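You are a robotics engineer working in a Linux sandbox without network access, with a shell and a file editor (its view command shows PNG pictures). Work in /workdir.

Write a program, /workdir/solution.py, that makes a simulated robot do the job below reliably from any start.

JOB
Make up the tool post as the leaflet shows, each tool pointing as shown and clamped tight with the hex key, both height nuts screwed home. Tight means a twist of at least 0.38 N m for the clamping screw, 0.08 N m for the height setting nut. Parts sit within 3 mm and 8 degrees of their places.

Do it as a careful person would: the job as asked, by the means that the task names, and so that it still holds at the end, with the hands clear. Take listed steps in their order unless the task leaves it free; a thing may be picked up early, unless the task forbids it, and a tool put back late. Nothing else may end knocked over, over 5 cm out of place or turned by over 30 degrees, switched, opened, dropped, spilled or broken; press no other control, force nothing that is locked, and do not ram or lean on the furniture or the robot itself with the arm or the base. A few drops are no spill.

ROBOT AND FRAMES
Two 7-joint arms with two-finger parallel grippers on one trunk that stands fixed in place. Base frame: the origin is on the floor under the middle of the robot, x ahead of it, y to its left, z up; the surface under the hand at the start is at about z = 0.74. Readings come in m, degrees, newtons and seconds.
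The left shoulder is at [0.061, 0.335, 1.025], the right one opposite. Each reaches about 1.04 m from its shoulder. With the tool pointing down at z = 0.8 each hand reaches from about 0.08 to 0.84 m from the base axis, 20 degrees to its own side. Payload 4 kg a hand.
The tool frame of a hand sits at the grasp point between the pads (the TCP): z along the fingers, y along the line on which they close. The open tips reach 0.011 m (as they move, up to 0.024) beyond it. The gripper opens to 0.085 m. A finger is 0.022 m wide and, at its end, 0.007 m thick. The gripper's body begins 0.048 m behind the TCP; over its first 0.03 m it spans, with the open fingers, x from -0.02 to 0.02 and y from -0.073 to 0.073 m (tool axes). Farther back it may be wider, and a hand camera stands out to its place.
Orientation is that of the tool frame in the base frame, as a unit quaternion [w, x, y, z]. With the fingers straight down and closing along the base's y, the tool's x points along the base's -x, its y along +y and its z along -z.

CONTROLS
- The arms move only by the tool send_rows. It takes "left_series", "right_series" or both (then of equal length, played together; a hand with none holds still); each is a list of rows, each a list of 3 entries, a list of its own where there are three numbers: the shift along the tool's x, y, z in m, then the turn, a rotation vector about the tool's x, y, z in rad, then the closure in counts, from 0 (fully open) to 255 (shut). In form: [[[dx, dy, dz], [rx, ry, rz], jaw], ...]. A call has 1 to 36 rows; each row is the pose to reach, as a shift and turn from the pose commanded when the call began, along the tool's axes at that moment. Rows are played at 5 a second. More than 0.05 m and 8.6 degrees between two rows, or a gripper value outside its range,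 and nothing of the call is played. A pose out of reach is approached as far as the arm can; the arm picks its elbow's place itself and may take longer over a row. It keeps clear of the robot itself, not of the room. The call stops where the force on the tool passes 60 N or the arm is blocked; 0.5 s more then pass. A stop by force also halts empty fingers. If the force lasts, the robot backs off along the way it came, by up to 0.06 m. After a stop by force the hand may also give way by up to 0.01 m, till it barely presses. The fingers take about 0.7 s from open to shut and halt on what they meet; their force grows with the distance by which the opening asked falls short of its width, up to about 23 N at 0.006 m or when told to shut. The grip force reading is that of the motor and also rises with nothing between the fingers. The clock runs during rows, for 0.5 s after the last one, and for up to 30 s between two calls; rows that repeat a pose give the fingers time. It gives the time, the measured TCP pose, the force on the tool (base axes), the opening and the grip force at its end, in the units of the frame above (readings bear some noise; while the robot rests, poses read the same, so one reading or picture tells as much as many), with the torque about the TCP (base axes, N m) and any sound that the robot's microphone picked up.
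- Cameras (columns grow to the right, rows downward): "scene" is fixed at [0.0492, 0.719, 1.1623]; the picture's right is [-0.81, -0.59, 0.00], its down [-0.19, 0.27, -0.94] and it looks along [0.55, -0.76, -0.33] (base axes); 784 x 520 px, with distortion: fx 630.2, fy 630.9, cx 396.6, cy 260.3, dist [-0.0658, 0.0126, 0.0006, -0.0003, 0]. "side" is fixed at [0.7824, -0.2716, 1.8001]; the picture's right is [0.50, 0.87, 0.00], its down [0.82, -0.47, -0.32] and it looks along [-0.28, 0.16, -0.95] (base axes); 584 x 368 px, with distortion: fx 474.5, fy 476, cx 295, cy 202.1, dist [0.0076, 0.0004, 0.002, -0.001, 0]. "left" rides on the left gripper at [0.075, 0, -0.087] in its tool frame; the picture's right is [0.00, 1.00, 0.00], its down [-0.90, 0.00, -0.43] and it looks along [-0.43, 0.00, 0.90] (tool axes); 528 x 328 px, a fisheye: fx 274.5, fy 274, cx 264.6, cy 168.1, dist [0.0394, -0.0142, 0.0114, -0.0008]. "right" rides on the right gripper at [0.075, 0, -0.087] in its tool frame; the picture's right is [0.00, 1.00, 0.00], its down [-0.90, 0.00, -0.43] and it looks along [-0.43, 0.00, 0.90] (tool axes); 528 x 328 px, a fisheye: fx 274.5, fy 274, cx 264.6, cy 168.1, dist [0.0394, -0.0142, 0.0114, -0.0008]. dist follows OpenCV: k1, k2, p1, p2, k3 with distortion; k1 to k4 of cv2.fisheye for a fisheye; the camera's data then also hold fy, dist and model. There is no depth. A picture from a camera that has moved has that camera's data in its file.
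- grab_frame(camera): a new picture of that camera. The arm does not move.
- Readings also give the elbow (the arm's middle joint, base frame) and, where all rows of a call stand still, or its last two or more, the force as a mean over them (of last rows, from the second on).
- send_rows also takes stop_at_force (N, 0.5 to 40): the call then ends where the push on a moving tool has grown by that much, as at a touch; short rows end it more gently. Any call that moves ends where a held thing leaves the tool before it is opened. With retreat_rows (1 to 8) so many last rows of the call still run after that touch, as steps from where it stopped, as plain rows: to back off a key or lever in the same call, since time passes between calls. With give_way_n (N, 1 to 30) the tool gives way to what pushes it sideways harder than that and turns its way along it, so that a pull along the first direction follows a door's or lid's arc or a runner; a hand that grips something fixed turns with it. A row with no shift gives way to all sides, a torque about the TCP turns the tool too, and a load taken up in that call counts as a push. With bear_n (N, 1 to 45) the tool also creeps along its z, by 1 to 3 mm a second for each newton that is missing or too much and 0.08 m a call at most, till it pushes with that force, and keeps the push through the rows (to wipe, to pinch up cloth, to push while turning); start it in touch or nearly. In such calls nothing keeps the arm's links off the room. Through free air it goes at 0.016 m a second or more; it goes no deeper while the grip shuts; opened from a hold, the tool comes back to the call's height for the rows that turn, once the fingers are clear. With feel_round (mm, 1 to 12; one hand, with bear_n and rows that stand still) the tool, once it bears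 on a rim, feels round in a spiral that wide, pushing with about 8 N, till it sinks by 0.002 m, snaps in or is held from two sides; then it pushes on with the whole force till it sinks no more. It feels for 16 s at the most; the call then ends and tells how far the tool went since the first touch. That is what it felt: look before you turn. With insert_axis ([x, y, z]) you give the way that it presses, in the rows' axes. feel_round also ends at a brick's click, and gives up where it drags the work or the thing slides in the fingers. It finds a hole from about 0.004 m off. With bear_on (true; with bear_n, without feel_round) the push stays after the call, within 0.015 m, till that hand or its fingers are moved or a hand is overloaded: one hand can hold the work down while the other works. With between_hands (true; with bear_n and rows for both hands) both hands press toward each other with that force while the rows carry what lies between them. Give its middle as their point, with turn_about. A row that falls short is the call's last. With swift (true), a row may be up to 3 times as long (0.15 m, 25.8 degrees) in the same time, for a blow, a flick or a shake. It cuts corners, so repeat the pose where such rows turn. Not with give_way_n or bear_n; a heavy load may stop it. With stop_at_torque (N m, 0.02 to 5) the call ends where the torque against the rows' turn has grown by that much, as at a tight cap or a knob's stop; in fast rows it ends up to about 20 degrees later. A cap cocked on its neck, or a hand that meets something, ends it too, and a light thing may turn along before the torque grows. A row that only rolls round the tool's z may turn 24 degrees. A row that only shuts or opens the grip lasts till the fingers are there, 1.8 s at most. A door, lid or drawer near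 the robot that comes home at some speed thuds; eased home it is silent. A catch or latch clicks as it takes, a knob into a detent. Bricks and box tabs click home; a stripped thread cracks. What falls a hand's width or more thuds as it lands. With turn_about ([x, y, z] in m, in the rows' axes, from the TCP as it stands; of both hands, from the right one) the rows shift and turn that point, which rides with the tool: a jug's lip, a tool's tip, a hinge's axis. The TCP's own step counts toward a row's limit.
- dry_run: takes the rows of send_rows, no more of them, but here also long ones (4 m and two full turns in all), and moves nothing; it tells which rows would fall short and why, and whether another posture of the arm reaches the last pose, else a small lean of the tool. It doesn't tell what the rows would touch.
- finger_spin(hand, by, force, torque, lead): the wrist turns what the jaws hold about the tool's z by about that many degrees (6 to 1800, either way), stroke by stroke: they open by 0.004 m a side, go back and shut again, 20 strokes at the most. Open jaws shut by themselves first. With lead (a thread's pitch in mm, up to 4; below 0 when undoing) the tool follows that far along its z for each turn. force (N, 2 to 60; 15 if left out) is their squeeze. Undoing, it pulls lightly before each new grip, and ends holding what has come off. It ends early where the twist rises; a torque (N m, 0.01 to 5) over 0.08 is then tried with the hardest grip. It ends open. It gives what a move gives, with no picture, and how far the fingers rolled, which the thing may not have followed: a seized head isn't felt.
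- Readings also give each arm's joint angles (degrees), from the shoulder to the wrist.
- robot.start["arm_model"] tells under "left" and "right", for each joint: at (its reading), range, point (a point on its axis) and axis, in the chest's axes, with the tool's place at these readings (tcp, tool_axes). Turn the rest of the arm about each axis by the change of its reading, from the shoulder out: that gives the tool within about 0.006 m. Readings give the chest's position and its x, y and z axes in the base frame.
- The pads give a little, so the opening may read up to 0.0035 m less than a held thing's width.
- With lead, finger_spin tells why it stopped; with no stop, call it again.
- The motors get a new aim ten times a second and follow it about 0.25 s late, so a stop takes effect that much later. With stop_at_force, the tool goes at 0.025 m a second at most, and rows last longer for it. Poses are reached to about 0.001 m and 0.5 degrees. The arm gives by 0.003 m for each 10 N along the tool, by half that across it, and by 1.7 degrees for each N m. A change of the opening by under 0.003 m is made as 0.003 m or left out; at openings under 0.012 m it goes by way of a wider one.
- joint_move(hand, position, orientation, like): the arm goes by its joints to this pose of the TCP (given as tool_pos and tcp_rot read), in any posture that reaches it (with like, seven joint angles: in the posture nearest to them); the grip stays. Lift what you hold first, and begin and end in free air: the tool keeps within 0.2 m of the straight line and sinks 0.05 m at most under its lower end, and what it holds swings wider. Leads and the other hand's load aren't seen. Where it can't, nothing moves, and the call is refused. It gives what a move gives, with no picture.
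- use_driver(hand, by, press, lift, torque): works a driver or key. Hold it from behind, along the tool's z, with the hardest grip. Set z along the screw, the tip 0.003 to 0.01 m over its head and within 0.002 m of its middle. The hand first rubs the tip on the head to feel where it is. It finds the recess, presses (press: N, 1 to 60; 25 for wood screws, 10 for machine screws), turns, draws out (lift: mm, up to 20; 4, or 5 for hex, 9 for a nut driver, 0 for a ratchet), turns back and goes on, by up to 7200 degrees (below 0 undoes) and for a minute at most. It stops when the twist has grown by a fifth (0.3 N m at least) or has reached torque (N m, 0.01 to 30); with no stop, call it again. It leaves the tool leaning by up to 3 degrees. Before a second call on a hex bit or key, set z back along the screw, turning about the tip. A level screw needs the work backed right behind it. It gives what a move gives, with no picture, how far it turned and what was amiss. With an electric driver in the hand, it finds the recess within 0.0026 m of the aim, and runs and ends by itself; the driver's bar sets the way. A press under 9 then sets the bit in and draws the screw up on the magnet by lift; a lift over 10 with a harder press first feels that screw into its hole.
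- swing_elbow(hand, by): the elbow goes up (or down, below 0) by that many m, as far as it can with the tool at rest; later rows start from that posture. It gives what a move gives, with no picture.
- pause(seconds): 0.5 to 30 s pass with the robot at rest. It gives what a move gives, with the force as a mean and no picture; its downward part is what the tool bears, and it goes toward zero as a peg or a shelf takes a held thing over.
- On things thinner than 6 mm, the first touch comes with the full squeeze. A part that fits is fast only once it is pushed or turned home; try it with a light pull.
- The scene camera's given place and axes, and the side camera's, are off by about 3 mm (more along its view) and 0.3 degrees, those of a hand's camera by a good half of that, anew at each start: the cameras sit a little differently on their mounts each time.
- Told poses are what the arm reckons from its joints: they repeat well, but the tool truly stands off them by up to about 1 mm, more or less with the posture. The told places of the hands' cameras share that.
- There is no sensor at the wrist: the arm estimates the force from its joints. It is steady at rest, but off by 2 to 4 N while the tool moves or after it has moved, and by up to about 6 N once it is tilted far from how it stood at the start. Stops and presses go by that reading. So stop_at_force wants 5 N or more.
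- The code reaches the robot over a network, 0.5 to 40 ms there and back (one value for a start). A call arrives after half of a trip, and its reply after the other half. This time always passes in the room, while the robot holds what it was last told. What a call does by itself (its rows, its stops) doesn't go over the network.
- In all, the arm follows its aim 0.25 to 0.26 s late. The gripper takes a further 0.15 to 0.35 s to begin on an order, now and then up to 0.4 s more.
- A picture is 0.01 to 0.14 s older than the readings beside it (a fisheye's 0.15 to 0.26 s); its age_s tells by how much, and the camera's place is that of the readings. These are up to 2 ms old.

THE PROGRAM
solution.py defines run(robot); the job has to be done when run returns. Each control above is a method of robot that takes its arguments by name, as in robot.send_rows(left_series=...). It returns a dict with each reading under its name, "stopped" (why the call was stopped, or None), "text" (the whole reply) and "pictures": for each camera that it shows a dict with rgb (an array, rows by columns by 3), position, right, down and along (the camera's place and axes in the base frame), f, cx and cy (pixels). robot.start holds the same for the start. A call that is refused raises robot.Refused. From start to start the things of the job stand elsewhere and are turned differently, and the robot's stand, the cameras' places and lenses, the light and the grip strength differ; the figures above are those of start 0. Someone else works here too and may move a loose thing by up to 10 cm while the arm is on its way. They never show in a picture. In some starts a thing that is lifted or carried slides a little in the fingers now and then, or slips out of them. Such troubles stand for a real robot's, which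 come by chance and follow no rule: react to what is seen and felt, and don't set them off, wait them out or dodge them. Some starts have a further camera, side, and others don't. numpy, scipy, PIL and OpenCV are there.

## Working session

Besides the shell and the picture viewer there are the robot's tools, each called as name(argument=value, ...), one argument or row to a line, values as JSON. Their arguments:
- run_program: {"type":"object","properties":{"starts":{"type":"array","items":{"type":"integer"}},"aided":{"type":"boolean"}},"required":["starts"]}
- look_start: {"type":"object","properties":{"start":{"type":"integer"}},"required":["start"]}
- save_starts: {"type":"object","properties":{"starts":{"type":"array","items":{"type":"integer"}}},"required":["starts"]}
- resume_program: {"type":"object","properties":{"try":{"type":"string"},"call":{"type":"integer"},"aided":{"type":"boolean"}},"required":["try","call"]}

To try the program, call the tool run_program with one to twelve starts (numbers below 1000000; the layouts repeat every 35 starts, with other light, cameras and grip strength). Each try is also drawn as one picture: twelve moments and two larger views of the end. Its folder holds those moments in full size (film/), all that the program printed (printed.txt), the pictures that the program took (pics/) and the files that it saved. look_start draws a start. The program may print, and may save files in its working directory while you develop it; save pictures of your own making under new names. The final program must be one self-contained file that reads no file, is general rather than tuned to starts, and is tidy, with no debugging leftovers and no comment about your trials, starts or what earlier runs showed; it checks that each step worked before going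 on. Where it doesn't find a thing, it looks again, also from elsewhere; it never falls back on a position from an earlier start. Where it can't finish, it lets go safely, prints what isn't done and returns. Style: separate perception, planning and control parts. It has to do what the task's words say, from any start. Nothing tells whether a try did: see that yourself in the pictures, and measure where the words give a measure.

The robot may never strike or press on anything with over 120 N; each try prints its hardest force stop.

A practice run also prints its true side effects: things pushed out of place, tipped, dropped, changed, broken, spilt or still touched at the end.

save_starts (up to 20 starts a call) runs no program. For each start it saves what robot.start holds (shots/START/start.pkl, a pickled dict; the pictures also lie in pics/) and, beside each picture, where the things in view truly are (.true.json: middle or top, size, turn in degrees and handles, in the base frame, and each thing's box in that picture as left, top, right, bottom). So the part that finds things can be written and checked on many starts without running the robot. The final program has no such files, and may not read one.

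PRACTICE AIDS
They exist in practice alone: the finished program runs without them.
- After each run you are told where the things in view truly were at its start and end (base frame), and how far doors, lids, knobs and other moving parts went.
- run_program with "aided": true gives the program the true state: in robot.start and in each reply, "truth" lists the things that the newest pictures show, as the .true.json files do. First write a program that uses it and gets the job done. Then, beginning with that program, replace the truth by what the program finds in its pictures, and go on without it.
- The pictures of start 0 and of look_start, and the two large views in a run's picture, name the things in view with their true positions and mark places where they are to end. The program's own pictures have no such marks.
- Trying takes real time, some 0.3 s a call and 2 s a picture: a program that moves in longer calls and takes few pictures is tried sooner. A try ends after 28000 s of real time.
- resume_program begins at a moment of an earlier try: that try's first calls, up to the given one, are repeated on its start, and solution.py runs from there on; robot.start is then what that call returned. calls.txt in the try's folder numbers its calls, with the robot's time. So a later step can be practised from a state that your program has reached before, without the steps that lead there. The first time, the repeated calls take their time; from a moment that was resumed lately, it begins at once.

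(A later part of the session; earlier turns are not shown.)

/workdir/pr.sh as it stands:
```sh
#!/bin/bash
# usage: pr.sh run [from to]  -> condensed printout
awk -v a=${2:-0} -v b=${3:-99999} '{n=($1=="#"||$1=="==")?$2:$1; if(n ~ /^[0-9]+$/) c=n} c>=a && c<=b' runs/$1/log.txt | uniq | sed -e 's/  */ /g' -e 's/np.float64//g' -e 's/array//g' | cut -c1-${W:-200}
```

```bash
cd /workdir; W=220 ./pr.sh 048_start1 700 1136 | head -230
```

```text
 702 block [-0.56 0.08 0. ] 0.7 
 702 tip [-0.6 -0.4 42.15] [0.32 0.48 0.66 0.47 0.55 0.53] 
 # 704 2056.9 send_rows ['stopped in row 6 (left hand): force'] [1.7 2.7 2.2]
 # 705 2058.6 send_rows ['stopped in row 4 (left hand): force'] [1.6 1.7 2.3]
 705 rim 1.49 error [-0.46 -0.06 0. ] [-0.01 -0.06 -0. ] [-1.01 -0.35 43.64] 
 709 lap 0 [-0.72 0.17 -0.11] [-0.7 0.9 5.8] 6.1 0.16 
 710 lap 1 [0.13 0.18 0.1 ] [-0.4 2. 5.2] 6.1 0.18 
 711 lap 2 [-0.02 0.09 0.1 ] [-0.6 0.3 4.7] 6.1 0.17 
 712 lap 3 [ 0.03 -0.4 0.1 ] [-1.4 0.9 4.1] 6.1 0.24 
 713 lap 4 [0.26 0.29 0.1 ] [-1.6 2.1 3.8] 6.1 0.21 
 714 lap 5 [0.23 0.47 0.4 ] [-0.5 -0.1 4.2] 6.1 0.16 
 715 lap 6 [0.2 0.17 4.79] [-0.8 -1.4 2.2] 6.1 0.26 
 719 key grip 6.1 [1.4 4.7 2.4] 
 720 wrench 2 0.15 [ 1.1 -2.7 -0.3] 6.1 0.08 
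 721 wrench 4 0.25 [ 1.9 -4.5 0.6] 6.1 0.02 
 722 wrench 6 0.31 [ 2.1 -5.6 1.6] 6.1 0.09 
 723 wrench 8 0.42 [ 5.1 -6.3 -0.4] 6.1 0.1 
 724 wrench 10 0.36 [ 2.6 -6.3 1.3] 6.1 0.35 
 725 wrench 12 0.43 [ 3.5 -7.3 -1.4] 6.1 0.35 
 726 wrench 14 0.52 [ 4. -9. -1.6] 6.1 0.26 
 727 wrench 16 0.61 [ 5. -10.5 -0.5] 6.1 0.3 
 728 wrench 18 0.62 [ 5.3 -10.7 -0.3] 6.1 0.36 
 729 wrench 20 0.56 [ 4.9 -9.8 1.4] 6.1 0.31 
 730 wrench 22 0.63 [ 7.1 -10.7 2.3] 6.1 0.29 
 731 wrench 24 0.62 [ 7.2 -10.5 2.5] 6.1 0.51 
 732 wrench 26 0.7 [ 9.3 -11.9 2.9] 6.1 0.33 
 733 ease 0.48 [ 4.6 -8.4 3.6] 6.1 
 734 ease 0.4 [ 4.7 -6.6 2.9] 6.1 
 735 ease 0.26 [ 1.7 -4.7 2.1] 6.5 
 736 ease 0.24 [ 2.2 -4.1 1.2] 6.5 
 737 ease 0.26 [ 2.9 -4.1 4. ] 6.5 
 738 ease 0.15 [ 3.1 -1.7 4.7] 6.8 
 739 ease 0.14 [ 2.6 -1.6 4.9] 6.8 
 740 ease 0.05 [ 0.8 -0.7 4.4] 6.5 
 749 standing [0.46 0.36 1.33] [ 5.89 -4.59 -1.1 ] 0.77 TRUE [ 1.47 -0.9 -3.08] yaw 28.0 17 tilt 90 85.4 
 753 key grip 6.1 [0.7 0.1 0.9] 
== 758 tighten the far right screw 0 t 2158.3 wall 2561 cpu 163
 758 plan key 6.53 pass r g41 tilt45 @[ 0.56 -0.01 0.98] | place r g41 tilt25
 # 759 2162.5 send_rows ['stopped in row 8 (left hand): the held thing left the tool'] [ 0.5 0.3 -0.1]
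tighten the far right screw: a key is not where it should be
== 760 tighten the far right screw 1 t 2162.5 wall 2567 cpu 163
 779 found [('key', ([520.31, 8.41, 743.1 ]), (0.87))] {} 
 779 plan key 9.28 pick l g20 tilt0 | pass r g0 tilt65 @[ 0.56 -0. 0.95] | place r g0 tilt0
 786 inspect key [ 0.27 -0.12 -0.11] 0.8 TRUE [-11.13 -1.29 -0. ] yaw -70.0 -160 tilt 180 90.0 
 786 plan key 9.24 pick l g20 tilt0 | pass r g0 tilt65 @[ 0.56 -0. 0.95] | place r g0 tilt0
 790 hover [-0.21 -0.2 0.02] 0.89 TRUE [-10.93 -1.14 0.04] yaw -70.0 -160 tilt 180 90.2 
 792 took 7.2 6.9 43.2 
 794 gauge [ 0.01 -0.59 0.03] [ 0.03 0.04 -0.37] 0.76 TRUE [-11.01 -1.04 0.16] yaw -70.0 -160 tilt 180 90.2 
 794 plan key 6.67 pass r g0 tilt65 @[ 0.56 -0. 0.95] | place r g0 tilt0
 803 gauge [-0.68 -0.3 0.18] [-0.18 -0.27 0.91] 0.79 TRUE [ 0.65 -1.85 0.73] yaw 178.0 84 tilt 154 95.8 
 807 took 6.1 6.0 [ 0.6 -0.5 1.9] [-0.9 0.6 -1.7] 
 810 gauge [-0.03 -0.31 0.02] [ 0.25 0.02 -0.02] 0.61 TRUE [ 0.7 -1.72 1.17] yaw 178.0 84 tilt 154 95.8 
 810 plan key 0.09 place r g0 tilt0
 819 block [ 0.08 -0.67 0. ] 0.69 
 819 tip [-0.2 -0. 42.15] [0.53 0.76 0.66 0.45 0.46 0.43] 
 # 821 2301.4 send_rows ['stopped in row 7 (right hand): force'] [2.4 0.7 1. ]
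 # 822 2303.0 send_rows ['stopped in row 4 (right hand): force'] [2.1 1.3 0.9]
 822 rim 0.08 error [-0.24 0.24 0. ] [-0.07 -0.34 0. ] [-0. -0.24 42.23] 
 826 lap 0 [-0.78 -0.97 0.2 ] [0.4 1.4 4.8] 6.1 -0.25 
 827 lap 1 [ 0.3 -0.05 0. ] [1.2 1.1 5.1] 6.1 -0.19 
 828 lap 2 [-0.06 0.46 0.1 ] [0.9 0.2 6. ] 6.1 -0.34 
 829 lap 3 [-0.16 0.49 0.1 ] [ 1.4 -0.9 4.9] 6.1 -0.28 
 830 lap 4 [ 0.22 -0.15 0.2 ] [1.2 0.3 4.2] 6.1 -0.34 
 831 lap 5 [-0.09 -0.23 0.1 ] [0.2 1.1 4.9] 6.1 -0.26 
 832 lap 6 [-0.07 -0.15 0.1 ] [0. 0.4 6.9] 6.1 0.02 
 833 lap 7 [-0.19 0.33 0.1 ] [-0.9 -0.9 4.6] 6.1 -0.19 
 834 lap 8 [-0.28 0.11 0.1 ] [1. 0.3 6.1] 6.1 -0.44 
 835 lap 9 [ 0.15 -0.08 -0.1 ] [ 3.5 -0.3 5.2] 6.1 -0.32 
 836 lap 10 [ 0.5 -0.07 0.1 ] [ 0.7 -0.2 4.8] 6.1 -0.19 
 837 lap 11 [-0.07 -0.08 0.2 ] [2.5 1.3 5.8] 6.1 -0.23 
 838 lap 12 [0.21 0.53 0.5 ] [0.8 0.1 6.5] 6.1 -0.32 
 839 lap 13 [0.01 0.52 0.5 ] [ 1.9 -1.3 4. ] 6.1 -0.19 
 840 lap 14 [0.05 0.47 0.5 ] [ 1. -1.6 3.6] 6.1 -0.16 
 841 lap 15 [-0.1 -0.27 0.7 ] [ 1.7 -1.8 5.2] 6.1 -0.16 
 842 lap 16 [-0.14 -0.23 4.5 ] [ 1.6 -0.4 2.8] 6.1 -0.16 
 846 key grip 6.1 [2.2 3.2 1.1] 
 847 wrench 2 0.04 [-0.1 -0.7 -0.7] 6.1 -0.19 
 848 wrench 4 0.18 [-0.2 -3.4 0.4] 6.1 -0.2 
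 849 wrench 6 0.21 [ 0.3 -4.1 -1.5] 6.1 -0.21 
 850 wrench 8 0.16 [ 0.3 -3.1 -0.1] 6.1 -0.12 
 851 wrench 10 0.28 [ 0.3 -5.4 2.5] 6.1 -0.23 
 852 wrench 12 0.29 [-2. -5.2 2.1] 6.1 -0.04 
 853 wrench 14 0.45 [-2. -8.3 2.3] 6.1 -0.12 
 854 wrench 16 0.46 [-4.2 -8.1 5.2] 6.1 -0.18 
 855 wrench 18 0.55 [-3.5 -9.8 6.4] 6.1 0.09 
 856 wrench 20 0.64 [ -3. -11.7 4.6] 6.1 -0.08 
 857 wrench 22 0.59 [-6.2 -9.6 5.6] 6.1 0.0 
 858 wrench 24 0.65 [ -8.5 -10. 5.7] 6.1 -0.02 
 859 wrench 26 0.58 [-6.2 -9.3 6.3] 6.1 0.13 
 860 wrench 28 0.63 [ -6.6 -10. 7.8] 6.1 -0.08 
 861 wrench 30 0.73 [ -8.4 -11.3 9.7] 6.1 0.39 
 862 ease 0.65 [ -6.7 -10.5 9.7] 6.1 
 863 ease 0.42 [-5. -6.5 6.1] 6.1 
 864 ease 0.44 [-6.4 -6.4 5.6] 6.1 
 865 ease 0.46 [-6.4 -7.1 7. ] 6.1 
 866 ease 0.34 [-4.9 -5.3 6. ] 6.5 
 867 ease 0.25 [-2. -4.5 6.5] 6.5 
 868 ease 0.24 [-4.4 -3.8 7.6] 6.5 
 869 ease 0.25 [-3.9 -4.3 6.6] 6.5 
 878 standing [1.1 1.06 0.5 ] [ 6.77 -5.04 0.47] 0.67 TRUE [ 0.19 -0.53 -2.22] yaw -12.0 -3 tilt 90 85.0 
 882 key grip 6.1 [1.1 2. 2.3] 
 887 DRIFT near left screw [ 0.3 0.6 -0.2 0. ]; near right screw [-0.4 0.6 -0.2 0. ]; far right screw [-0.4 0.4 -0.1 0. ]; far left screw [ 0.3 1.4 -0.1 0. ]; left holder [0.3 1. 0.2 1. ]
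== 887 tighten the near right screw 0 t 2426.1 wall 2825 cpu 175
 887 plan key 0.01 place r g0 tilt0
 893 block [ 0.7 0.55 -0. ] 0.67 
 893 tip [ 0.2 -0. 42.15] [0.47 0.76 0.77 0.52 0.41 0.41] 
 # 895 2441.4 send_rows ['stopped in row 8 (right hand): force'] [2.1 0.1 0.9]
 # 896 2442.9 send_rows ['stopped in row 4 (right hand): force'] [2. 0.3 0.5]
 896 rim 0.65 error [-0.29 0.05 0. ] [ 0.28 -0.58 -0. ] [ 0.11 -0.05 42.8 ] 
 900 lap 0 [-0.11 -0.22 0.01] [2.4 1.6 3.8] 6.1 -0.2 
 901 lap 1 [-0.39 0.18 0.01] [0.1 2. 4.2] 6.1 -0.16 
 902 lap 2 [ 0.22 -0.08 -0.19] [1.5 0.9 3.9] 6.1 -0.24 
 903 lap 3 [ 0.4 -0.07 -0.09] [1.3 0.4 6.9] 6.1 -0.17 
 904 lap 4 [-0.31 0.96 0.9 ] [ 1.2 -0.9 3.8] 6.1 -0.15 
 905 lap 5 [0.6 0.58 1.11] [ 0.1 -4.3 3.9] 6.1 -0.05 
 906 lap 6 [1.09 0.46 1.11] [ 1.4 -3.3 5.4] 6.5 -0.03 
 907 lap 7 [1.53 0.22 1.01] [-2.5 -4.1 5.2] 7.2 0.34 
 908 lap 8 [ 1.64 -0.31 0.91] [-4.5 -3.3 3.2] 8.3 0.36 
 909 lap 9 [ 0.18 -1.96 0.61] [-4.1 -2.6 4.1] 9.7 0.32 
 910 lap 10 [-0.86 -3.68 1.21] [-2.2 2.1 4.5] 10.1 0.1 
 911 lap 11 [ 1.14 -4.42 2.41] [-5.1 6.7 4.8] 8.6 -0.11 
 915 key grip 0.0 [2.7 2. 0.7] 
tighten the near right screw: a key is not where it should be
 918 DRIFT right tool [-0.1 0.3 0.5 -1. ]; far right screw [-0.1 -0.5 -0.1 0. ]
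== 918 tighten the near right screw 1 t 2487.4 wall 2890 cpu 176
 936 found [('key', ([ 563.67, -136.86, 742.47]), (0.87))] {} 
 936 plan key inf 
 943 inspect key [-0.04 -0.08 0.48] 0.87 TRUE [-0.03 -7.81 0.05] yaw 133.0 -137 tilt 0 90.0 
 943 plan key 9.05 pick l g43 tilt0 | pass r g0 tilt25 @[ 0.45 -0.01 0.95] | place r g0 tilt0
 949 hover [-0.37 0.79 -0.02] 0.86 TRUE [ 0.34 -8.63 0.06] yaw 133.0 -137 tilt 0 90.0 
 951 took 7.2 6.9 43.3 
 953 gauge [-0.42 -0.26 -0.27] [ 0.03 -0.3 0.42] 0.68 TRUE [ 0.23 -8.24 -0.14] yaw 133.0 -137 tilt 0 89.9 
 953 plan key 6.46 pass r g0 tilt25 @[ 0.45 -0.01 0.95] | place r g0 tilt0
 # 955 2553.0 send_rows ['heard: thud', 'stopped in row 3 (left hand): the held thing left the tool'] [-1.2 1.6 0.4]
tighten the near right screw: a key is not where it should be
== 956 tighten the near right screw 2 t 2553.0 wall 2941 cpu 184
 976 found [('key', ([ 526.67, -169.01, 742.52]), (0.82))] {} 
 976 plan key inf 
 983 inspect key [-0.06 0.19 0.4 ] 0.83 TRUE [ 0.34 -0.02 0.08] yaw -179.0 91 tilt 180 90.1 
 983 plan key inf 
 988 pushed True [45.03 26. 0. ] [41.55 28.85 -8.29] 
tighten the near right screw: a key is not where it should be
== 990 tighten the near right screw 3 t 2618.3 wall 2996 cpu 192
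 1009 found [('key', ([ 531.68, -165.36, 742.78]), (0.84))] {} 
 1009 plan key inf 
 1016 inspect key [-0.19 0.01 0.16] 0.86 TRUE [0.48 0.55 0.05] yaw -179.0 92 tilt 180 90.1 
 1016 plan key inf 
 1023 pushed True [45.03 26. 0. ] [45.21 25.42 -2.48] 
tighten the near right screw: a key is not where it should be
== 1025 tighten the near right screw 4 t 2681.1 wall 3048 cpu 200
 1046 found [('key', ([ 574.36, -140.73, 742.9 ]), (0.83))] {} 
 1046 plan key 11.51 pick l g32 tilt0 | pass r g0 tilt65 @[ 0.58 -0. 0.95] | place r g0 tilt0
 1055 inspect key [-0.32 0.41 0.08] 0.78 TRUE [ 0. -0.35 0.01] yaw -178.0 92 tilt 180 90.0 
 1055 plan key 11.55 pick l g32 tilt0 | pass r g0 tilt65 @[ 0.58 -0. 0.95] | place r g0 tilt0
 1059 hover [0.1 0.38 0.01] 0.89 TRUE [-0.1 -0.73 0.01] yaw -178.0 92 tilt 180 90.0 
 1061 missed [ 0.36 -0.34 4.25] 0.0 [0.5 2.4 6. ] 
tighten the near right screw: the fingers did not get hold of the key
== 1064 tighten the near right screw 5 t 2753.0 wall 3101 cpu 208
 1064 plan key 14.55 pick l g32 tilt0 | pass r g0 tilt65 @[ 0.58 -0. 0.95] | place r g0 tilt0
 1072 inspect key [-0.01 2.41 -0.01] 0.9 TRUE [ 0.76 -0.46 0.01] yaw -179.0 91 tilt 180 90.0 
 1072 plan key inf 
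 1080 pushed False [-32. 0. 0.] [-29.78 0.28 -0.44] 
tighten the near right screw: a key is not where it should be
== 1082 tighten the near right screw 6 t 2789.5 wall 3125 cpu 211
 1100 found [('key', ([ 552.82, -137.44, 742.96]), (0.82))] {} 
 1100 plan key 8.67 pick l g32 tilt0 | pass r g0 tilt65 @[ 0.58 -0. 0.95] | place r g0 tilt0
 1109 inspect key [-0.79 0.73 0.06] 0.83 TRUE [ 0.48 -0.85 -0.02] yaw 179.0 89 tilt 180 90.0 
 1109 plan key 8.68 pick l g32 tilt0 | pass r g0 tilt65 @[ 0.58 -0. 0.95] | place r g0 tilt0
 1113 hover [-0.07 0.12 0.03] 0.92 TRUE [ 0.56 -0.97 -0.04] yaw 179.0 89 tilt 180 90.0 
 1115 missed [ 0.83 -0.43 4.09] 0.0 [ 0.6 -0.4 6.7] 
tighten the near right screw: the fingers did not get hold of the key
== 1118 leave the block in its place 0 t 2850.7 wall 3169 cpu 218
== 1119 take the left hand away 0 t 2850.7 wall 3171 cpu 218
== 1123 take the right hand away 0 t 2858.5 wall 3175 cpu 218
Not done: tighten the near right screw, put the key back, fit the left nut, fit the right nut, check the left spindle, check the right spindle, put the block back
== 1132 leave the block in its place 0 t 2877.0 wall 3187 cpu 219
== 1133 take the left hand away 0 t 2877.0 wall 3188 cpu 219
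== 1134 take the right hand away 0 t 2877.0 wall 3189 cpu 219
VERDICT ['left nut [ 37.3 308. -79.9] turn 0 tilt 98', 'right nut [-206.2 -162.8 -77.2] turn 0 tilt 0'] wall 3192
```

```bash
cd /workdir; cat src/84_key.py; cat src/72_handling.py
```

```text
KEY_DOWN = pose(rotation=rot(Y, 90)) @ pose([-0.0327, 0, -0.0917])    # the key, standing on its short end
SOCKET_DEPTH, LEVER = 0.0047, 0.055
TIGHT = 0.7    # N m on the key; well over what is asked for, as the arm feels it only roughly


class Tightener(Fitter):
    """Work with the hex key."""

    key_used = False

    def head(self, seat):
        return apply(self.place(seat), 0.028 * Z)

    def key_poses(self, seat, height):
        return [pose(self.head(seat) + height * Z, rot(Z, yaw)) @ KEY_DOWN for yaw in range(0, 360, 15)]

    def can_drive(self, arm, seat, shift=0.0):
        return arm.reach.slack(pose(self.head(seat) + 0.065 * Z + shift, DOWN)) > 0.011

    def take_key(self, arm, seat):
        key = self.spare(KEYS, self.head(seat))
        if self.other(arm).held is key and self.other(arm).grasp is GRASPS[KEYS][0]:
            self.return_key()
        if not self.key_used:
            self.inspect(self.arm_near(key.middle), key)
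            self.world.note_key_home(key)
            self.key_used = True
        self.bring(key, Goal(self.key_poses(seat, 0.005), fitting_leads(KEYS), 0.015 * Z, arm))

    def return_key(self):
        key, home = self.spare(KEYS, self.world.block.middle), self.world.key_home

        def at_home():
            return np.linalg.norm(apply(key.T - home, KEY.corners), axis=1).max() < 0.025

        if key not in self.loose() or not at_home():
            step = self.bring(key, Goal([home], resting_leads(KEYS)))
            self.put_down(step.arm, step.T)
        self.inspect(self.arm_near(key.middle), key)
        if not at_home():
            raise Trouble('the key does not lie in its place')

    def tighten(self, seat):
        """Each screw falls to the arm that is nearer to the block if that one reaches it, so the key seldom changes hands."""
        arm = self.arm_near(self.world.home[:3, 3])
        if not all(self.can_drive(arm, s) for s in SCREW_SEATS if s.side == seat.side):
            arm = self.arm_near(self.head(seat))
        self.take_key(arm, seat)
        key, axis = arm.held, self.engage(arm, seat)
        arm.glide(turned(arm.T, rot(Z, 4), axis), turn=2, rest=2)
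        self.stand_key(arm, axis)
        tool = key.T @ arm.grasp.T
        self.grip_key(arm, key, turned(tool, rot(tool[:3, 1], -math.degrees(LEVER / 0.27)), axis + 0.3 * Z))
        twist = self.wrench(arm, axis)
        self.stand_key(arm, axis)
        self.withdraw_key(arm, key, axis)
        if twist < TIGHT:
            raise Trouble('the key did not get the screw tight')

    def aim_key(self, arm, seat):
        """Find a screw's head and the key's tip by sight, and their heights by a touch on the head's rim.

        Gives the head, and the tip in the tool frame. Two pictures a quarter turn apart show how far the camera is off.
        """
        tools = [T @ arm.grasp.T for T in self.key_poses(seat, 0.02)]
        tool, views = tools[np.argmin(abs(arm.reach.posture(tools)[2] + 20))], []
        for turn in (0, 90):
            self.go(arm, turned(tool, rot(Z, turn), tool[:3, 3]))
            views.append(arm.look())
        self.sight(views[1])
        heads = [find_head(view, self.place(seat)) for view in views]
        if heads[0] is None or heads[1] is None:
            raise Trouble('the screw is not to be seen')
        tip = find_key_tip(views, apply(inverse(arm.grasp.T) @ inverse(KEY_DOWN), np.zeros(3)))
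        if tip is not None and arm.width < arm.grasp.width + 0.0008:
            error = np.r_[np.linalg.solve((views[1].tool - views[0].tool)[:2, :2], (heads[1] - heads[0])[:2]), 0]
            head, tip = heads[1] - arm.T[:3, :3] @ error, tip - error
            rim = shifted(arm.T, head + 0.004 * arm.T[:3, 1] - apply(arm.T, tip))
            arm.glide(shifted(rim, 0.008 * Z), step=0.006)
            arm.push(shifted(rim, -0.007 * Z), 5, step=0.002)
            longer, ray = (arm.T - rim)[2, 3], tip - CAMERA[:3, 3]
            note('rim', longer / MM, 'error', error / MM, (head - self.head(seat)) / MM, (tip + longer * ray / ray[2]) / MM)
            arm.move(0.002 * Z)
            if abs(longer) < 0.005:
                return head, tip + longer * ray / ray[2]
        arm.move(0.02 * Z)
        self.set_down(arm)

    def engage(self, arm, seat):
        """Press the key's short end on a screw and roll it, in widening circles, until it sinks in; gives the head."""
        head, tip = self.aim_key(arm, seat)
        start = shifted(arm.T, head - apply(arm.T, tip))
        for height in (0.002, 0.0003):
            arm.glide(shifted(start, height * Z), step=0.002, rest=1)
        for lap in range(23):
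            aim = shifted(start, (arm.T - start)[2, 3] * Z)
            radius = (0.6 + 0.4 * (lap // 8)) * MM
            arm.play([shifted(turned(aim, rot(Z, -8 * lap - k), head), radius * level(51.4 * k) * (k < 8))
                      for k in range(1, 9)], bear_n=5)
            sunk = head - apply(arm.T, tip)
            note('lap', lap, sunk / MM, arm.force, arm.width / MM, arm.reading('moment')[2])
            if sunk[2] > 0.002:
                return head
        arm.move(0.02 * Z, step=0.004)
        raise Trouble('the key did not get into the screw')

    def stand_key(self, arm, axis):
        """Let go of the key, which stays standing in its screw."""
        key = arm.held
        key.T = pose(axis - SOCKET_DEPTH * Z, rot(Z, heading(np.cross(arm.T[:3, 1], -Z)))) @ KEY_DOWN
        arm.release()

    def grip_key(self, arm, key, tool):
        arm.glide(tool, step=0.01, rest=2)
        taken = arm.take(key, GRASPS[KEYS][0])
        note('key grip', arm.width / MM, arm.force)
        if not taken:
            arm.release()
            arm.move(0.03 * Z)
            raise Missing(key)

    def withdraw_key(self, arm, key, axis):
        """See how the key leans in its screw, take it squarely by the bend again, and draw it out."""
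        arm.move(0.025 * Z)
        tip, across = axis - SOCKET_DEPTH * Z, key.T[:3, 1]
        views = [view for sign in BOTH for view in self.close_views(arm, key.middle, 1, 0.16, unit(sign * across + 0.3 * Z))]
        fits = [Part(KEYS, turned(key.T, rot(Z, yaw) @ rot(across, lean), tip)) for yaw in (-6, 0, 6) for lean in (0, -4)]
        for fit in fits:
            refit(fit, views, 1.5, 2, self.world.bodies([key]), (6, 4, 2.5, 1.5))
        best = max(fits, key=lambda fit: fit.match)
        note('standing', (apply(best.T @ inverse(KEY_DOWN), np.zeros(3)) - tip) / MM, np.degrees(rotvec((inverse(key.T) @ best.T)[:3, :3])), best.match, view=views[0], bodies=[best])
        key.T, tip = best.T, apply(best.T @ inverse(KEY_DOWN), np.zeros(3))
        if best.match < KEYS.seen:
            raise Missing(key)
        tool = key.T @ GRASPS[KEYS][0].T
        tool = turned(tool, spin(swing(tool[:3, 1], tool[:3, 1] * [1, 1, 0])), tool[:3, 3])
        self.go(arm, shifted(tool, 0.03 * Z), 0.018)
        self.grip_key(arm, key, tool)
        arm.grip = arm.first_grip = inverse(arm.grasp.T)
        arm.glide(turned(arm.T, spin(swing(arm.T[:3, 2], -Z)), tip), turn=1.5)
        for turn in (0, 3, -6, 3):
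            arm.glide(turned(arm.T, rot(Z, turn), tip), turn=2)
            if not arm.move(0.012 * Z, step=0.002, stop_at_force=9):
                break
        arm.move(0.012 * Z)

    def wrench(self, arm, axis):
        """Turn the key by its long arm until the screw holds against it; gives the twist that was felt."""
        start, width, idle = arm.T, arm.width, arm.force
        for turn in range(2, 76, 2):
            arm.glide(turned(start, rot(Z, -turn), axis), turn=1.5, rest=2)
            pried = np.clip((arm.width - width) / 0.0015, 0, 1)
            twist = np.cross(arm.T[:3, 3] - axis, arm.force - idle)[2] + pried * 0.018 * arm.reading('grasp_force')
            note('wrench', turn, twist, arm.force - idle, arm.width / MM, arm.reading('moment')[2])
            if twist > TIGHT or arm.roll > 172 or np.linalg.norm((arm.force - idle)[:2]) > 18:
                break
        for _ in range(8):
            arm.glide(turned(arm.T, rot(Z, 3), axis), turn=2, rest=2)
            note('ease', np.cross(arm.T[:3, 3] - axis, arm.force - idle)[2], arm.force - idle, arm.width / MM)
            if np.cross(arm.T[:3, 3] - axis, arm.force - idle)[2] < 0.12:
                break
        return twist


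class Porter(Scout):
    """Fetching parts: picking, putting down, and handing over."""

    def gauge(self, arm, *views):
        """Measure how the part sits in the fingers, and notice if it has slid.

        A hand's own camera sees a long part edge on, and cannot tell that; the other hand's can.
        """
        part, views = arm.held, views or [arm.look()]
        across = views[0].arm is not arm
        others = self.world.bodies([part]) + [Body(hand_shape(round(arm.width / MM)), arm.T)] * across
        held = (part, arm.T, arm.grasp, arm.first_grip, views, others)
        best = gauge_grip(*held, (1.2, 0.7, 1.0), 1.5) if across else gauge_grip(*held)
        if best.match < 0.65 and (across or part.kind not in (TOOLS, KEYS)):
            slid = gauge_slide(*held)
            note('slid?', best.match, slid.match)
            if slid.match > best.match + 0.12:
                best, arm.first_grip = slid, inverse(arm.T) @ slid.T
        change = inverse(arm.T) @ best.T @ inverse(arm.grip)    # dev
        note('gauge', (apply(change, apply(arm.grip, part.shape.middle)) - apply(arm.grip, part.shape.middle)) / MM, np.degrees(rotvec(change[:3, :3])), best.match, view=views[0], bodies=[best, *others[-1:]])
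        part.T, part.match, arm.grip = best.T, best.match, inverse(arm.T) @ best.T

    def pick(self, arm, part, grasp):
        terrain, goal = self.terrain([part]), part.T @ grasp.T
        slack = min((0.016, 0.011, SLACK), key=lambda s: terrain.crowding(goal, grasp.width, grasp.width + s))
        up = -downhill(goal)
        part.failures[grasp] += 1
        self.go(arm, shifted(goal, 0.035 * up), grasp.width + slack)
        view, others = arm.look(), self.world.bodies([part])
        views, part.views = [view, *part.views], []
        refine(part, views, others, BENCH)
        refit(part, [view], (0.6, 0.6, 0.1), (0.1, 0.1, 1), others, (4, 2.5, 1.5), slack=0.05)
        note('hover', (part.T @ grasp.T - goal)[:3, 3] / MM, part.match, view=view, bodies=[part])
        if part.match < 0.85 * part.kind.seen:
            raise Missing(part)
        if arm.push(part.T @ grasp.T, 12, step=0.02) > 0.002 or not arm.take(part, grasp):
            note('missed', (arm.T - part.T @ grasp.T)[:3, 3] / MM, arm.width / MM, arm.force)
            arm.set_jaw(jaw_for(grasp.width + slack))
            arm.move(0.04 * up)
            raise Trouble(f'the fingers did not get hold of the {part.kind.name}')
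        note('took', arm.width / MM, grasp.width / MM, arm.reading('grasp_force'))
        arm.play([shifted(arm.T, z * MM * Z) for z in (2, 5, 9, 13, 17, 22, 28, 38, 50, 50, 50)])
        self.gauge(arm)
        part.failures[grasp] -= 1

    def put_down(self, arm, T):
        self.go(arm, arm.carrying(shifted(T, 0.025 * Z)))
        self.gauge(arm)
        arm.glide(arm.carrying(shifted(T, 0.006 * Z)), step=0.01)
        arm.push(arm.carrying(shifted(T, -0.5 * MM * Z)), 6, step=0.002)
        arm.held.T = T
        arm.release()
        arm.play([shifted(arm.T, z * MM * Z) for z in (4, 10, 20, 40)])

    def set_down(self, arm):
        """Lower what is held on a free spot by touch alone and let go; it then has to be looked for."""
        part = arm.held
        spots = self.free_spots(part)
        if not spots:
            raise Trouble(f'there is no room to put the {part.kind.name} down')
        above = 0.03 + part.middle[2] - apply(arm.T, load_of(arm))[:, 2].min()
        poses = [shifted(turned(arm.T, rot(Z, yaw), part.middle), spot + above * Z - part.middle)
                 for spot in spots for yaw in range(0, 360, 30)]
        terrain = self.terrain()
        self.go(arm, min(poses, key=lambda T: arm.reach.strain(T) + min(terrain.crowding(shifted(T, -0.028 * Z), arm.width), 9)))
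        arm.push(shifted(arm.T, -0.045 * Z), 6)
        arm.release(0.014)
        arm.play([shifted(arm.T, z * MM * Z) for z in (4, 10, 20, 40)])
        raise Missing(part)

    def hand_over(self, taker, grasp, T):
        giver = self.other(taker)
        part = giver.held
        self.go(giver, giver.carrying(T))
        goal = part.T @ grasp.T
        aside = unit(np.cross(np.cross(goal[:3, 2], giver.T[:3, 2]), goal[:3, 2]))
        taker.travel(shifted(goal @ pose(-0.07 * Z), 0.05 * aside), self.terrain(), grasp.width + 0.03)
        views = [taker.look()]
        taker.glide(goal @ pose(-0.055 * Z), step=0.02, rest=2)
        self.gauge(giver, *views, taker.look())
        taker.set_jaw(jaw_for(grasp.width + 0.014))
        taker.glide(part.T @ grasp.T @ pose(-0.045 * Z), step=0.02)
        if part.match < part.kind.seen or taker.push(part.T @ grasp.T, 12, step=0.02) > 0.002 or not taker.take(part, grasp):
            taker.set_jaw(jaw_for(grasp.width + 0.014))
            taker.glide(taker.T @ pose(-0.07 * Z), step=0.02)
            raise Trouble(f'the {part.kind.name} could not be handed over')
        note('took', taker.width / MM, grasp.width / MM, taker.force, giver.force)
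        giver.release(0.014)
        giver.glide(giver.T @ pose(-0.07 * Z), step=0.02)
        self.gauge(taker)

    def free_spots(self, part, keep_clear=()):
        world = self.world
        terrain = Terrain([*world.obstacles([part]), *keep_clear], BENCH, world.front)
        middle = world.home[:3, 3]
        return terrain.free_spots([world.front, middle[1] - 0.48], middle + [0.1, 0.48, 0], FOOTPRINTS[part.kind], 10)

    def rests_for(self, part, keep_clear=()):
        """Where a part may be put down for a while: the key on its rest, either way up, the others on free spots."""
        if part.kind is KEYS:
            return [self.world.key_home @ turned(np.eye(4), rot(Z, turn), 0.016 * X) for turn in (0, 180)]
        return [shifted(resting(part.shape, rot(Z, yaw) @ rotation, 0), spot)
                for spot in self.free_spots(part, keep_clear) for rotation in RESTS[part.kind] for yaw in range(0, 360, 30)]

    def spare(self, kind, point):
        """The part of a kind that is in a hand, or else the loose one nearest to a point."""
        for _ in range(2):
            parts = [part for part in self.world.parts if part.kind is kind and not part.seat]
            if parts:
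                return min(parts, key=lambda part: np.linalg.norm(part.middle - point) + (part in self.loose()))
            self.search_all()
        raise Trouble(f'no {kind.name} is to be seen')

    def bring(self, part, goal):
        """Get a part into a grasp that can take it to its goal; gives that last step."""
        for _ in range(10):
            cost, steps = Planner(self.arms, self.terrain([part]), part, goal, self.rests_for(part)).solve()
            note('plan', part.kind.name, cost, steps=steps)
            if steps and steps[0].action == 'place':
                return steps[0]
            action, arm, grasp, T = steps[0] if steps else (None, self.arm_near(part.middle), None, None)
            if action == 'pass':
                self.hand_over(arm, grasp, T)
            elif action == 'put':
                self.put_down(arm, T)
            elif part not in self.loose():
                raise Trouble(f'there is no way on with the {part.kind.name}')
            elif not part.views:
                self.inspect(arm, part)
            elif action == 'pick' and sum(part.failures.values()) < 2:
                part.T = T
                self.pick(arm, part, grasp)
            else:
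                self.push_free(part)
        raise Trouble(f'the {part.kind.name} did not get into the right grasp')

    def push_free(self, part):
        """Push a part that the fingers cannot get at into the open; it then has to be looked for again."""
        part.failures.clear()
        push = plan_push(self.arms, part, self.terrain([part]), self.terrain())
        if push and not socketed(part.T, self.world.fixtures):
            arm, start, shift, drag = push
            self.go(arm, shifted(start, 0.035 * Z), 0.0)
            arrived = arm.push(start, 8, step=0.01) < 0.004
            if arrived and drag:
                arm.play([shifted(arm.T, t * shift) for t in np.linspace(-0.4, 1, 20).clip(0)], bear_n=4)
            elif arrived:
                arm.push(shifted(arm.T, shift), 10)
                arm.move(-0.003 * unit(shift))
            note('pushed', drag, shift / MM, (arm.T - start)[:3, 3] / MM)
            arm.move(0.04 * Z)
        raise Missing(part)

    def lay_aside(self, part, keep_clear=()):
        step = self.bring(part, Goal(self.rests_for(part, keep_clear), resting_leads(part.kind)))
        self.put_down(step.arm, step.T)

    def upright(self, arm, tips, width, yaws=range(0, 360, 15), but=()):
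        """The easiest pose that has the fingers straight down with their tips at a point."""
        poses = [pose(tips + tip_reach(width / MM) * MM * Z, rot(Z, yaw) @ DOWN) for yaw in yaws]
        terrain = self.terrain(but)
        costs = arm.reach.strain(poses) + abs(arm.reach.posture(poses)[2] - arm.roll) / 400
        return poses[np.argmin(costs + [min(terrain.crowding(T, width), 9) for T in poses])]

    def feel_height(self, arm, top, force=8):
        """Press the shut fingers on a spot; tells by how much it stands higher than it should."""
        goal = self.upright(arm, top + 0.014 * Z, 0)
        self.go(arm, goal, 0.0)
        arm.push(shifted(goal, -0.019 * Z), force, step=0.003)
        error = arm.T[2, 3] - goal[2, 3] + 0.014
        note('height', error / MM, arm.force)
        arm.glide(goal, step=0.01)
        return error
```

```bash
cd /workdir; W=200 ./pr.sh 048_start19 1060 1498 | grep -v "wrench\|ease" | head -150
```

```text
 1060 DRIFT block [-105.2 -0.9 -0.1 -90. ]; near left screw [-1.3 0.4 -0.1 0. ]; left holder [-0.3 1. 0.2 1. ]; right tool [0.3 1.3 0.5 1. ]; left plunger [-0.2 -0. -0.9 0. ]; right plunger [-0.8 1. -
== 1060 tighten the near right screw 0 t 2723.4 wall 3088 cpu 246
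 1060 plan key 0.01 place l g0 tilt0
 # 1061 2726.8 send_rows ['stops so far: 3'] [1. 1. 0.1]
 # 1062 2728.3 send_rows ['stops so far: 3'] [ 0.9 1. -0.1]
 # 1064 2732.0 send_rows ['stops so far: 3'] [-0.3 1.1 0.6]
 # 1065 2733.4 send_rows ['stops so far: 3'] [-0.6 1.3 0.4]
 1066 block [-0.12 -0.37 -0. ] 0.64 
 1066 tip [ 0.1 -0.6 42.15] [0.56 0.78 0.66 0.53 0.57 0.52] 
 # 1067 2735.5 send_rows ['stops so far: 3'] [-0.5 1.9 0.4]
 # 1068 2737.7 send_rows ['stops so far: 3', 'stopped in row 7 (left hand): force'] [-0.1 1.5 1.4]
 # 1069 2739.4 send_rows ['stops so far: 3', 'stopped in row 4 (left hand): force'] [-0.2 1.3 1.2]
 1069 rim 1.71 error [-0.3 -0.55 0. ] [ 1.44 -0.09 0. ] [-0.58 -0.05 43.85] 
 # 1070 2740.4 send_rows ['stops so far: 3'] [ 0. 1.2 -0.2]
 # 1071 2741.8 send_rows ['stops so far: 3'] [0.8 0.6 0.2]
 # 1072 2743.2 send_rows ['stops so far: 3'] [0.3 1.2 1.2]
 # 1073 2745.7 send_rows ['stops so far: 3'] [-0.9 0.5 3.7]
 1073 lap 0 [0.46 0.82 4.98] [-0.9 0.5 3.7] 5.9 0.14 
 # 1074 2747.4 send_rows ['stops so far: 3'] [-1.1 -0.3 3.6]
 # 1075 2748.9 send_rows ['stops so far: 3'] [0.9 1.2 1.2]
 # 1076 2751.3 send_rows ['stops so far: 3'] [0.2 1.6 0.3]
 # 1077 2753.1 send_rows ['stops so far: 3'] [-1.8 2.4 1.8]
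 1077 key grip 5.9 [-1.8 2.4 1.8] 
 # 1078 2754.7 send_rows ['stops so far: 3'] [0.4 0.6 3.2]
 # 1079 2756.3 send_rows ['stops so far: 3'] [0.5 0.3 1.8]
 # 1080 2758.0 send_rows ['stops so far: 3'] [2.2 2.8 1.1]
 # 1081 2759.6 send_rows ['stops so far: 3'] [2.8 1.4 1.8]
 # 1082 2761.1 send_rows ['stops so far: 3'] [1.9 3.5 3.5]
 # 1083 2762.8 send_rows ['stops so far: 3'] [3. 2.8 3.6]
 # 1084 2764.4 send_rows ['stops so far: 3'] [3. 2.7 3.9]
 # 1085 2766.0 send_rows ['stops so far: 3'] [4.5 2.4 3.3]
 # 1086 2767.6 send_rows ['stops so far: 3'] [4.2 1.9 4.5]
 # 1087 2769.3 send_rows ['stops so far: 3'] [5.6 1.4 5.3]
 # 1088 2770.8 send_rows ['stops so far: 3'] [6.3 1.1 5.7]
 # 1089 2772.5 send_rows ['stops so far: 3'] [7. 0.8 7.2]
 # 1090 2774.1 send_rows ['stops so far: 3'] [6.6 0. 8.1]
 # 1091 2775.7 send_rows ['stops so far: 3'] [ 7.8 -0.7 8.7]
 # 1092 2777.3 send_rows ['stops so far: 3'] [ 8.3 -2. 9.6]
 # 1093 2778.9 send_rows ['stops so far: 3'] [ 8.2 -1.5 11.2]
 # 1094 2780.5 send_rows ['stops so far: 3'] [ 9.6 -2.6 12.5]
 # 1095 2782.1 send_rows ['stops so far: 3'] [ 7.9 -0.4 12.1]
 # 1096 2783.8 send_rows ['stops so far: 3'] [5.1 0.4 9.8]
 # 1097 2785.3 send_rows ['stops so far: 3'] [3.8 0.2 9.2]
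 # 1098 2786.9 send_rows ['stops so far: 3'] [2. 0.7 9.8]
 # 1099 2788.5 send_rows ['stops so far: 3'] [ 0.7 1.2 10.1]
 # 1100 2790.2 send_rows ['stops so far: 3'] [ 0.5 2.1 10. ]
 # 1101 2792.7 send_rows ['stops so far: 3'] [-0.5 0.9 1.6]
 # 1102 2794.1 send_rows ['stops so far: 3'] [0.3 1.1 1. ]
 # 1103 2795.5 send_rows ['stops so far: 3'] [0.1 1.3 0.9]
 # 1104 2797.9 send_rows ['stops so far: 3'] [-0.1 0.9 0.3]
 # 1105 2799.3 send_rows ['stops so far: 3'] [-0.1 1.3 0.5]
 # 1107 2804.5 send_rows ['stops so far: 3'] [0.7 1.7 0.5]
 # 1108 2805.9 send_rows ['stops so far: 3'] [0.6 2. 0.6]
 1109 standing [-0.56 0.34 1.03] [ 5.19 -4.58 -0.77] 0.79 TRUE [ 0.7 0.69 -3.87] yaw 48.0 41 tilt 90 85.4 
 # 1110 2809.6 send_rows ['stops so far: 3'] [-1.1 1.6 0.7]
 # 1111 2811.0 send_rows ['stops so far: 3'] [-0.7 1.2 0.9]
 # 1112 2813.0 send_rows ['stops so far: 3'] [-0.2 0.4 0.8]
 # 1113 2814.4 send_rows ['stops so far: 3'] [0.3 0.3 1. ]
 1113 key grip 5.9 [0.3 0.3 1. ] 
 # 1114 2815.8 send_rows ['stops so far: 3'] [0.4 0. 0.7]
 # 1115 2816.8 send_rows ['stops so far: 3'] [-0.3 -0.1 0.7]
 # 1116 2818.8 send_rows ['stops so far: 3', 'stopped in row 7 (left hand): the held thing left the tool'] [0.2 1.1 0.5]
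tighten the near right screw: a key is not where it should be
 1117 DRIFT block [-106.2 -0.9 -0.1 -90. ]; near left screw [-0.3 0.4 -0.1 0. ]; left holder [0.7 1. 0.2 1. ]; left plunger [ 0.8 -0. -0.9 0. ]; right plunger [ 0.2 1. -1. 0. ]; left spindle [ 0.9 -0.
== 1117 tighten the near right screw 1 t 2818.8 wall 3180 cpu 249
 # 1118 2823.2 send_rows ['stops so far: 3'] [0.5 0.2 0.1]
 # 1119 2824.6 send_rows ['stops so far: 3'] [-0.3 1.3 0.6]
 # 1120 2828.1 send_rows ['stops so far: 3'] [-2.1 -1.2 0.4]
 # 1121 2829.5 send_rows ['stops so far: 3'] [-3.3 -0.1 0.6]
 # 1123 2834.8 send_rows ['stops so far: 3'] [-0.3 -1. 0.6]
 # 1124 2836.3 send_rows ['stops so far: 3'] [0.1 0.6 1.3]
 # 1126 2838.4 send_rows ['stops so far: 3'] [-0.6 0.6 -0.8]
 # 1127 2839.8 send_rows ['stops so far: 3'] [-1. -1.1 -0.2]
 # 1129 2842.0 send_rows ['stops so far: 3'] [0.6 0.4 1.5]
 # 1130 2843.4 send_rows ['stops so far: 3'] [ 0.6 -1.3 0.6]
 # 1132 2845.9 send_rows ['stops so far: 3'] [-1.1 0. 0.2]
 # 1133 2847.3 send_rows ['stops so far: 3'] [-0.6 -0.1 -0.1]
 # 1135 2850.8 send_rows ['stops so far: 3'] [-0.4 -0.6 0.9]
 # 1136 2852.2 send_rows ['stops so far: 3'] [ 0.6 -0.1 -0.5]
 1137 found [('key', ([615.15, -14.9 , 756.33]), (0.54))] {} 
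 1137 plan key 8.19 pick r g43 tilt19 | pass l g0 tilt65 @[0.67 0. 0.96] | place l g0 tilt0
 # 1138 2858.5 send_rows ['stops so far: 3'] [-0.8 0.1 -0.6]
 # 1139 2859.9 send_rows ['stops so far: 3'] [-1.2 -0.1 1.2]
 # 1141 2862.4 send_rows ['stops so far: 3'] [-1. 0. 0.2]
 # 1142 2868.7 send_rows ['stops so far: 3'] [-1.1 -1.6 -0.4]
 # 1143 2870.1 send_rows ['stops so far: 3'] [-0.3 0.4 0.2]
 1144 inspect key [-3.1 6.93 0.59] 0.49 TRUE [ 2.72 10.56 -9.7 ] yaw 113.0 -160 tilt 67 72.6 
 1144 plan key 8.31 pick r g43 tilt20 | pass l g0 tilt65 @[0.67 0. 0.96] | place l g0 tilt0
 # 1145 2872.8 send_rows ['stops so far: 3'] [-1.3 0.2 -0.4]
 # 1146 2877.8 send_rows ['stops so far: 3'] [-2.2 0.8 0.7]
 # 1147 2879.4 send_rows ['stops so far: 3'] [-0.6 0.6 0.9]
 1148 hover [0.12 1.38 0.73] 0.46 TRUE [ 3.52 9.32 -10.62] yaw 113.0 -160 tilt 67 72.0 
 # 1149 2882.2 send_rows ['stops so far: 3'] [-2.2 -1.7 1.3]
 # 1150 2883.6 send_rows ['stops so far: 3'] [-0.8 -1.8 6.3]
 1150 missed [ 1.11 -0.74 4.39] 0.0 [-0.8 -1.8 6.3] 
 # 1151 2885.6 send_rows ['stops so far: 3'] [-1.7 -1.2 -0.5]
 # 1152 2887.3 send_rows ['stops so far: 3'] [-2.4 1.1 0. ]
tighten the near right screw: the fingers did not get hold of the key
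== 1153 tighten the near right screw 2 t 2887.3 wall 3232 cpu 256
 1153 plan key 9.03 pick r g44 tilt20 | pass l g0 tilt50 @[0.67 0. 0.98] | place l g0 tilt0
 # 1154 2889.6 send_rows ['stops so far: 3'] [-2. -0.7 0.8]
 # 1155 2891.4 send_rows ['stops so far: 3'] [-1.3 0.7 0.3]
 # 1156 2892.8 send_rows ['stops so far: 3'] [-1. 0.4 0.3]
 # 1158 2894.7 send_rows ['stops so far: 3'] [-1.4 0.3 0.3]
 # 1159 2900.1 send_rows ['stops so far: 3'] [ 0.4 -0.9 1. ]
 # 1160 2901.6 send_rows ['stops so far: 3'] [-0.5 -0.8 -1.4]
 1161 inspect key [-1.76 5.03 0.52] 0.55 TRUE [ 5.17 4.31 -11.4 ] yaw 113.0 -159 tilt 67 73.1 
 1161 plan key 8.6 pick r g55 tilt18 | pass l g0 tilt65 @[0.66 0. 0.96] | place l g0 tilt0
 # 1162 2904.5 send_rows ['stops so far: 3'] [-1.3 0.1 -1.1]
 # 1163 2908.8 send_rows ['stops so far: 3'] [-1.6 0.6 1.1]
 # 1164 2910.5 send_rows ['stops so far: 3'] [-1.9 -1.1 0.5]
 1165 hover [-0.12 0.59 0.53] 0.6 TRUE [ 5.12 3.72 -11.73] yaw 113.0 -159 tilt 67 73.4 
 # 1166 2913.2 send_rows ['stops so far: 3'] [-1.1 -0.6 0.7]
 # 1167 2915.3 send_rows ['stops so far: 3', 'stopped in row 1 (right hand): the held thing left the tool'] [-2.4 -0.2 0.7]
 1167 missed [ 2.33 -0.51 4.67] 0.0 [-2.4 -0.2 0.7] 
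 # 1168 2916.7 send_rows ['stops so far: 3'] [-2.3 -0.2 0.4]
 # 1169 2918.3 send_rows ['stops so far: 3'] [-1.2 0.7 0.4]
tighten the near right screw: the fingers did not get hold of the key
== 1170 tighten the near right screw 3 t 2918.3 wall 3254 cpu 258
 1170 plan key 9.6 pick r g56 tilt17 | pass l g0 tilt50 @[0.66 0. 0.97] | place l g0 tilt0
 # 1171 2921.1 send_rows ['stops so far: 3'] [-2.5 -1.4 0.9]
 # 1172 2923.0 send_rows ['stops so far: 3'] [-2.4 0. 0.1]
 # 1173 2924.4 send_rows ['stops so far: 3'] [-0.8 -0.7 0.4]
 # 1175 2926.3 send_rows ['stops so far: 3'] [-0.6 0.5 -0.2]
 # 1176 2930.7 send_rows ['stops so far: 3'] [-1.4 -1.3 0.8]
 # 1177 2932.8 send_rows ['stops so far: 3'] [-0.6 0. 1. ]
 1178 inspect key [ 5.06 1.87 -2.98] 0.27 TRUE [ 3.77 0.7 -8.79] yaw 129.0 -152 tilt 69 72.8 
tighten the near right screw: a key is not where it should be
== 1179 tighten the near right screw 4 t 2932.8 wall 3265 cpu 259
 # 1180 2935.6 send_rows ['stops so far: 3'] [-0.9 1.2 -0.5]
 # 1181 2939.1 send_rows ['stops so far: 3'] [-0.4 -0.3 -0.1]
 # 1182 2940.5 send_rows ['stops so far: 3'] [-0.4 -0.6 -0.6]
 # 1183 2944.0 send_rows ['stops so far: 3'] [-0.1 0.9 1.5]
 # 1184 2945.4 send_rows ['stops so far: 3'] [0.3 0.9 1.5]
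 # 1186 2947.5 send_rows ['stops so far: 3'] [2. 1.3 1.3]
 # 1187 2948.9 send_rows ['stops so far: 3'] [1.2 1.4 0.8]
 # 1189 2951.0 send_rows ['stops so far: 3'] [0.6 0.3 0.3]
 # 1190 2952.3 send_rows ['stops so far: 3'] [ 0.4 0.3 -0.2]
 # 1192 2956.1 send_rows ['stops so far: 3'] [1.1 2. 1.6]
 # 1193 2957.5 send_rows ['stops so far: 3'] [1. 1.6 1.2]
 # 1195 2959.2 send_rows ['stops so far: 3'] [0.4 2.1 1. ]
 # 1196 2962.2 send_rows ['stops so far: 3'] [0.5 1.3 0.5]
 # 1197 2963.6 send_rows ['stops so far: 3'] [1.2 2.2 0.3]
 1198 found [] {'key': 1} 
 # 1199 2968.3 send_rows ['stops so far: 3'] [1.4 2.5 0.1]
 # 1200 2971.5 send_rows ['stops so far: 3'] [0.8 0.4 0. ]
 # 1201 2972.9 send_rows ['stops so far: 3'] [0.8 0.3 0.3]
 # 1203 2975.3 send_rows ['stops so far: 3'] [1.1 0.8 1.3]
 # 1204 2976.7 send_rows ['stops so far: 3'] [1.2 1.2 1.6]
 # 1206 2979.0 send_rows ['stops so far: 3'] [0.1 2. 0.8]
```

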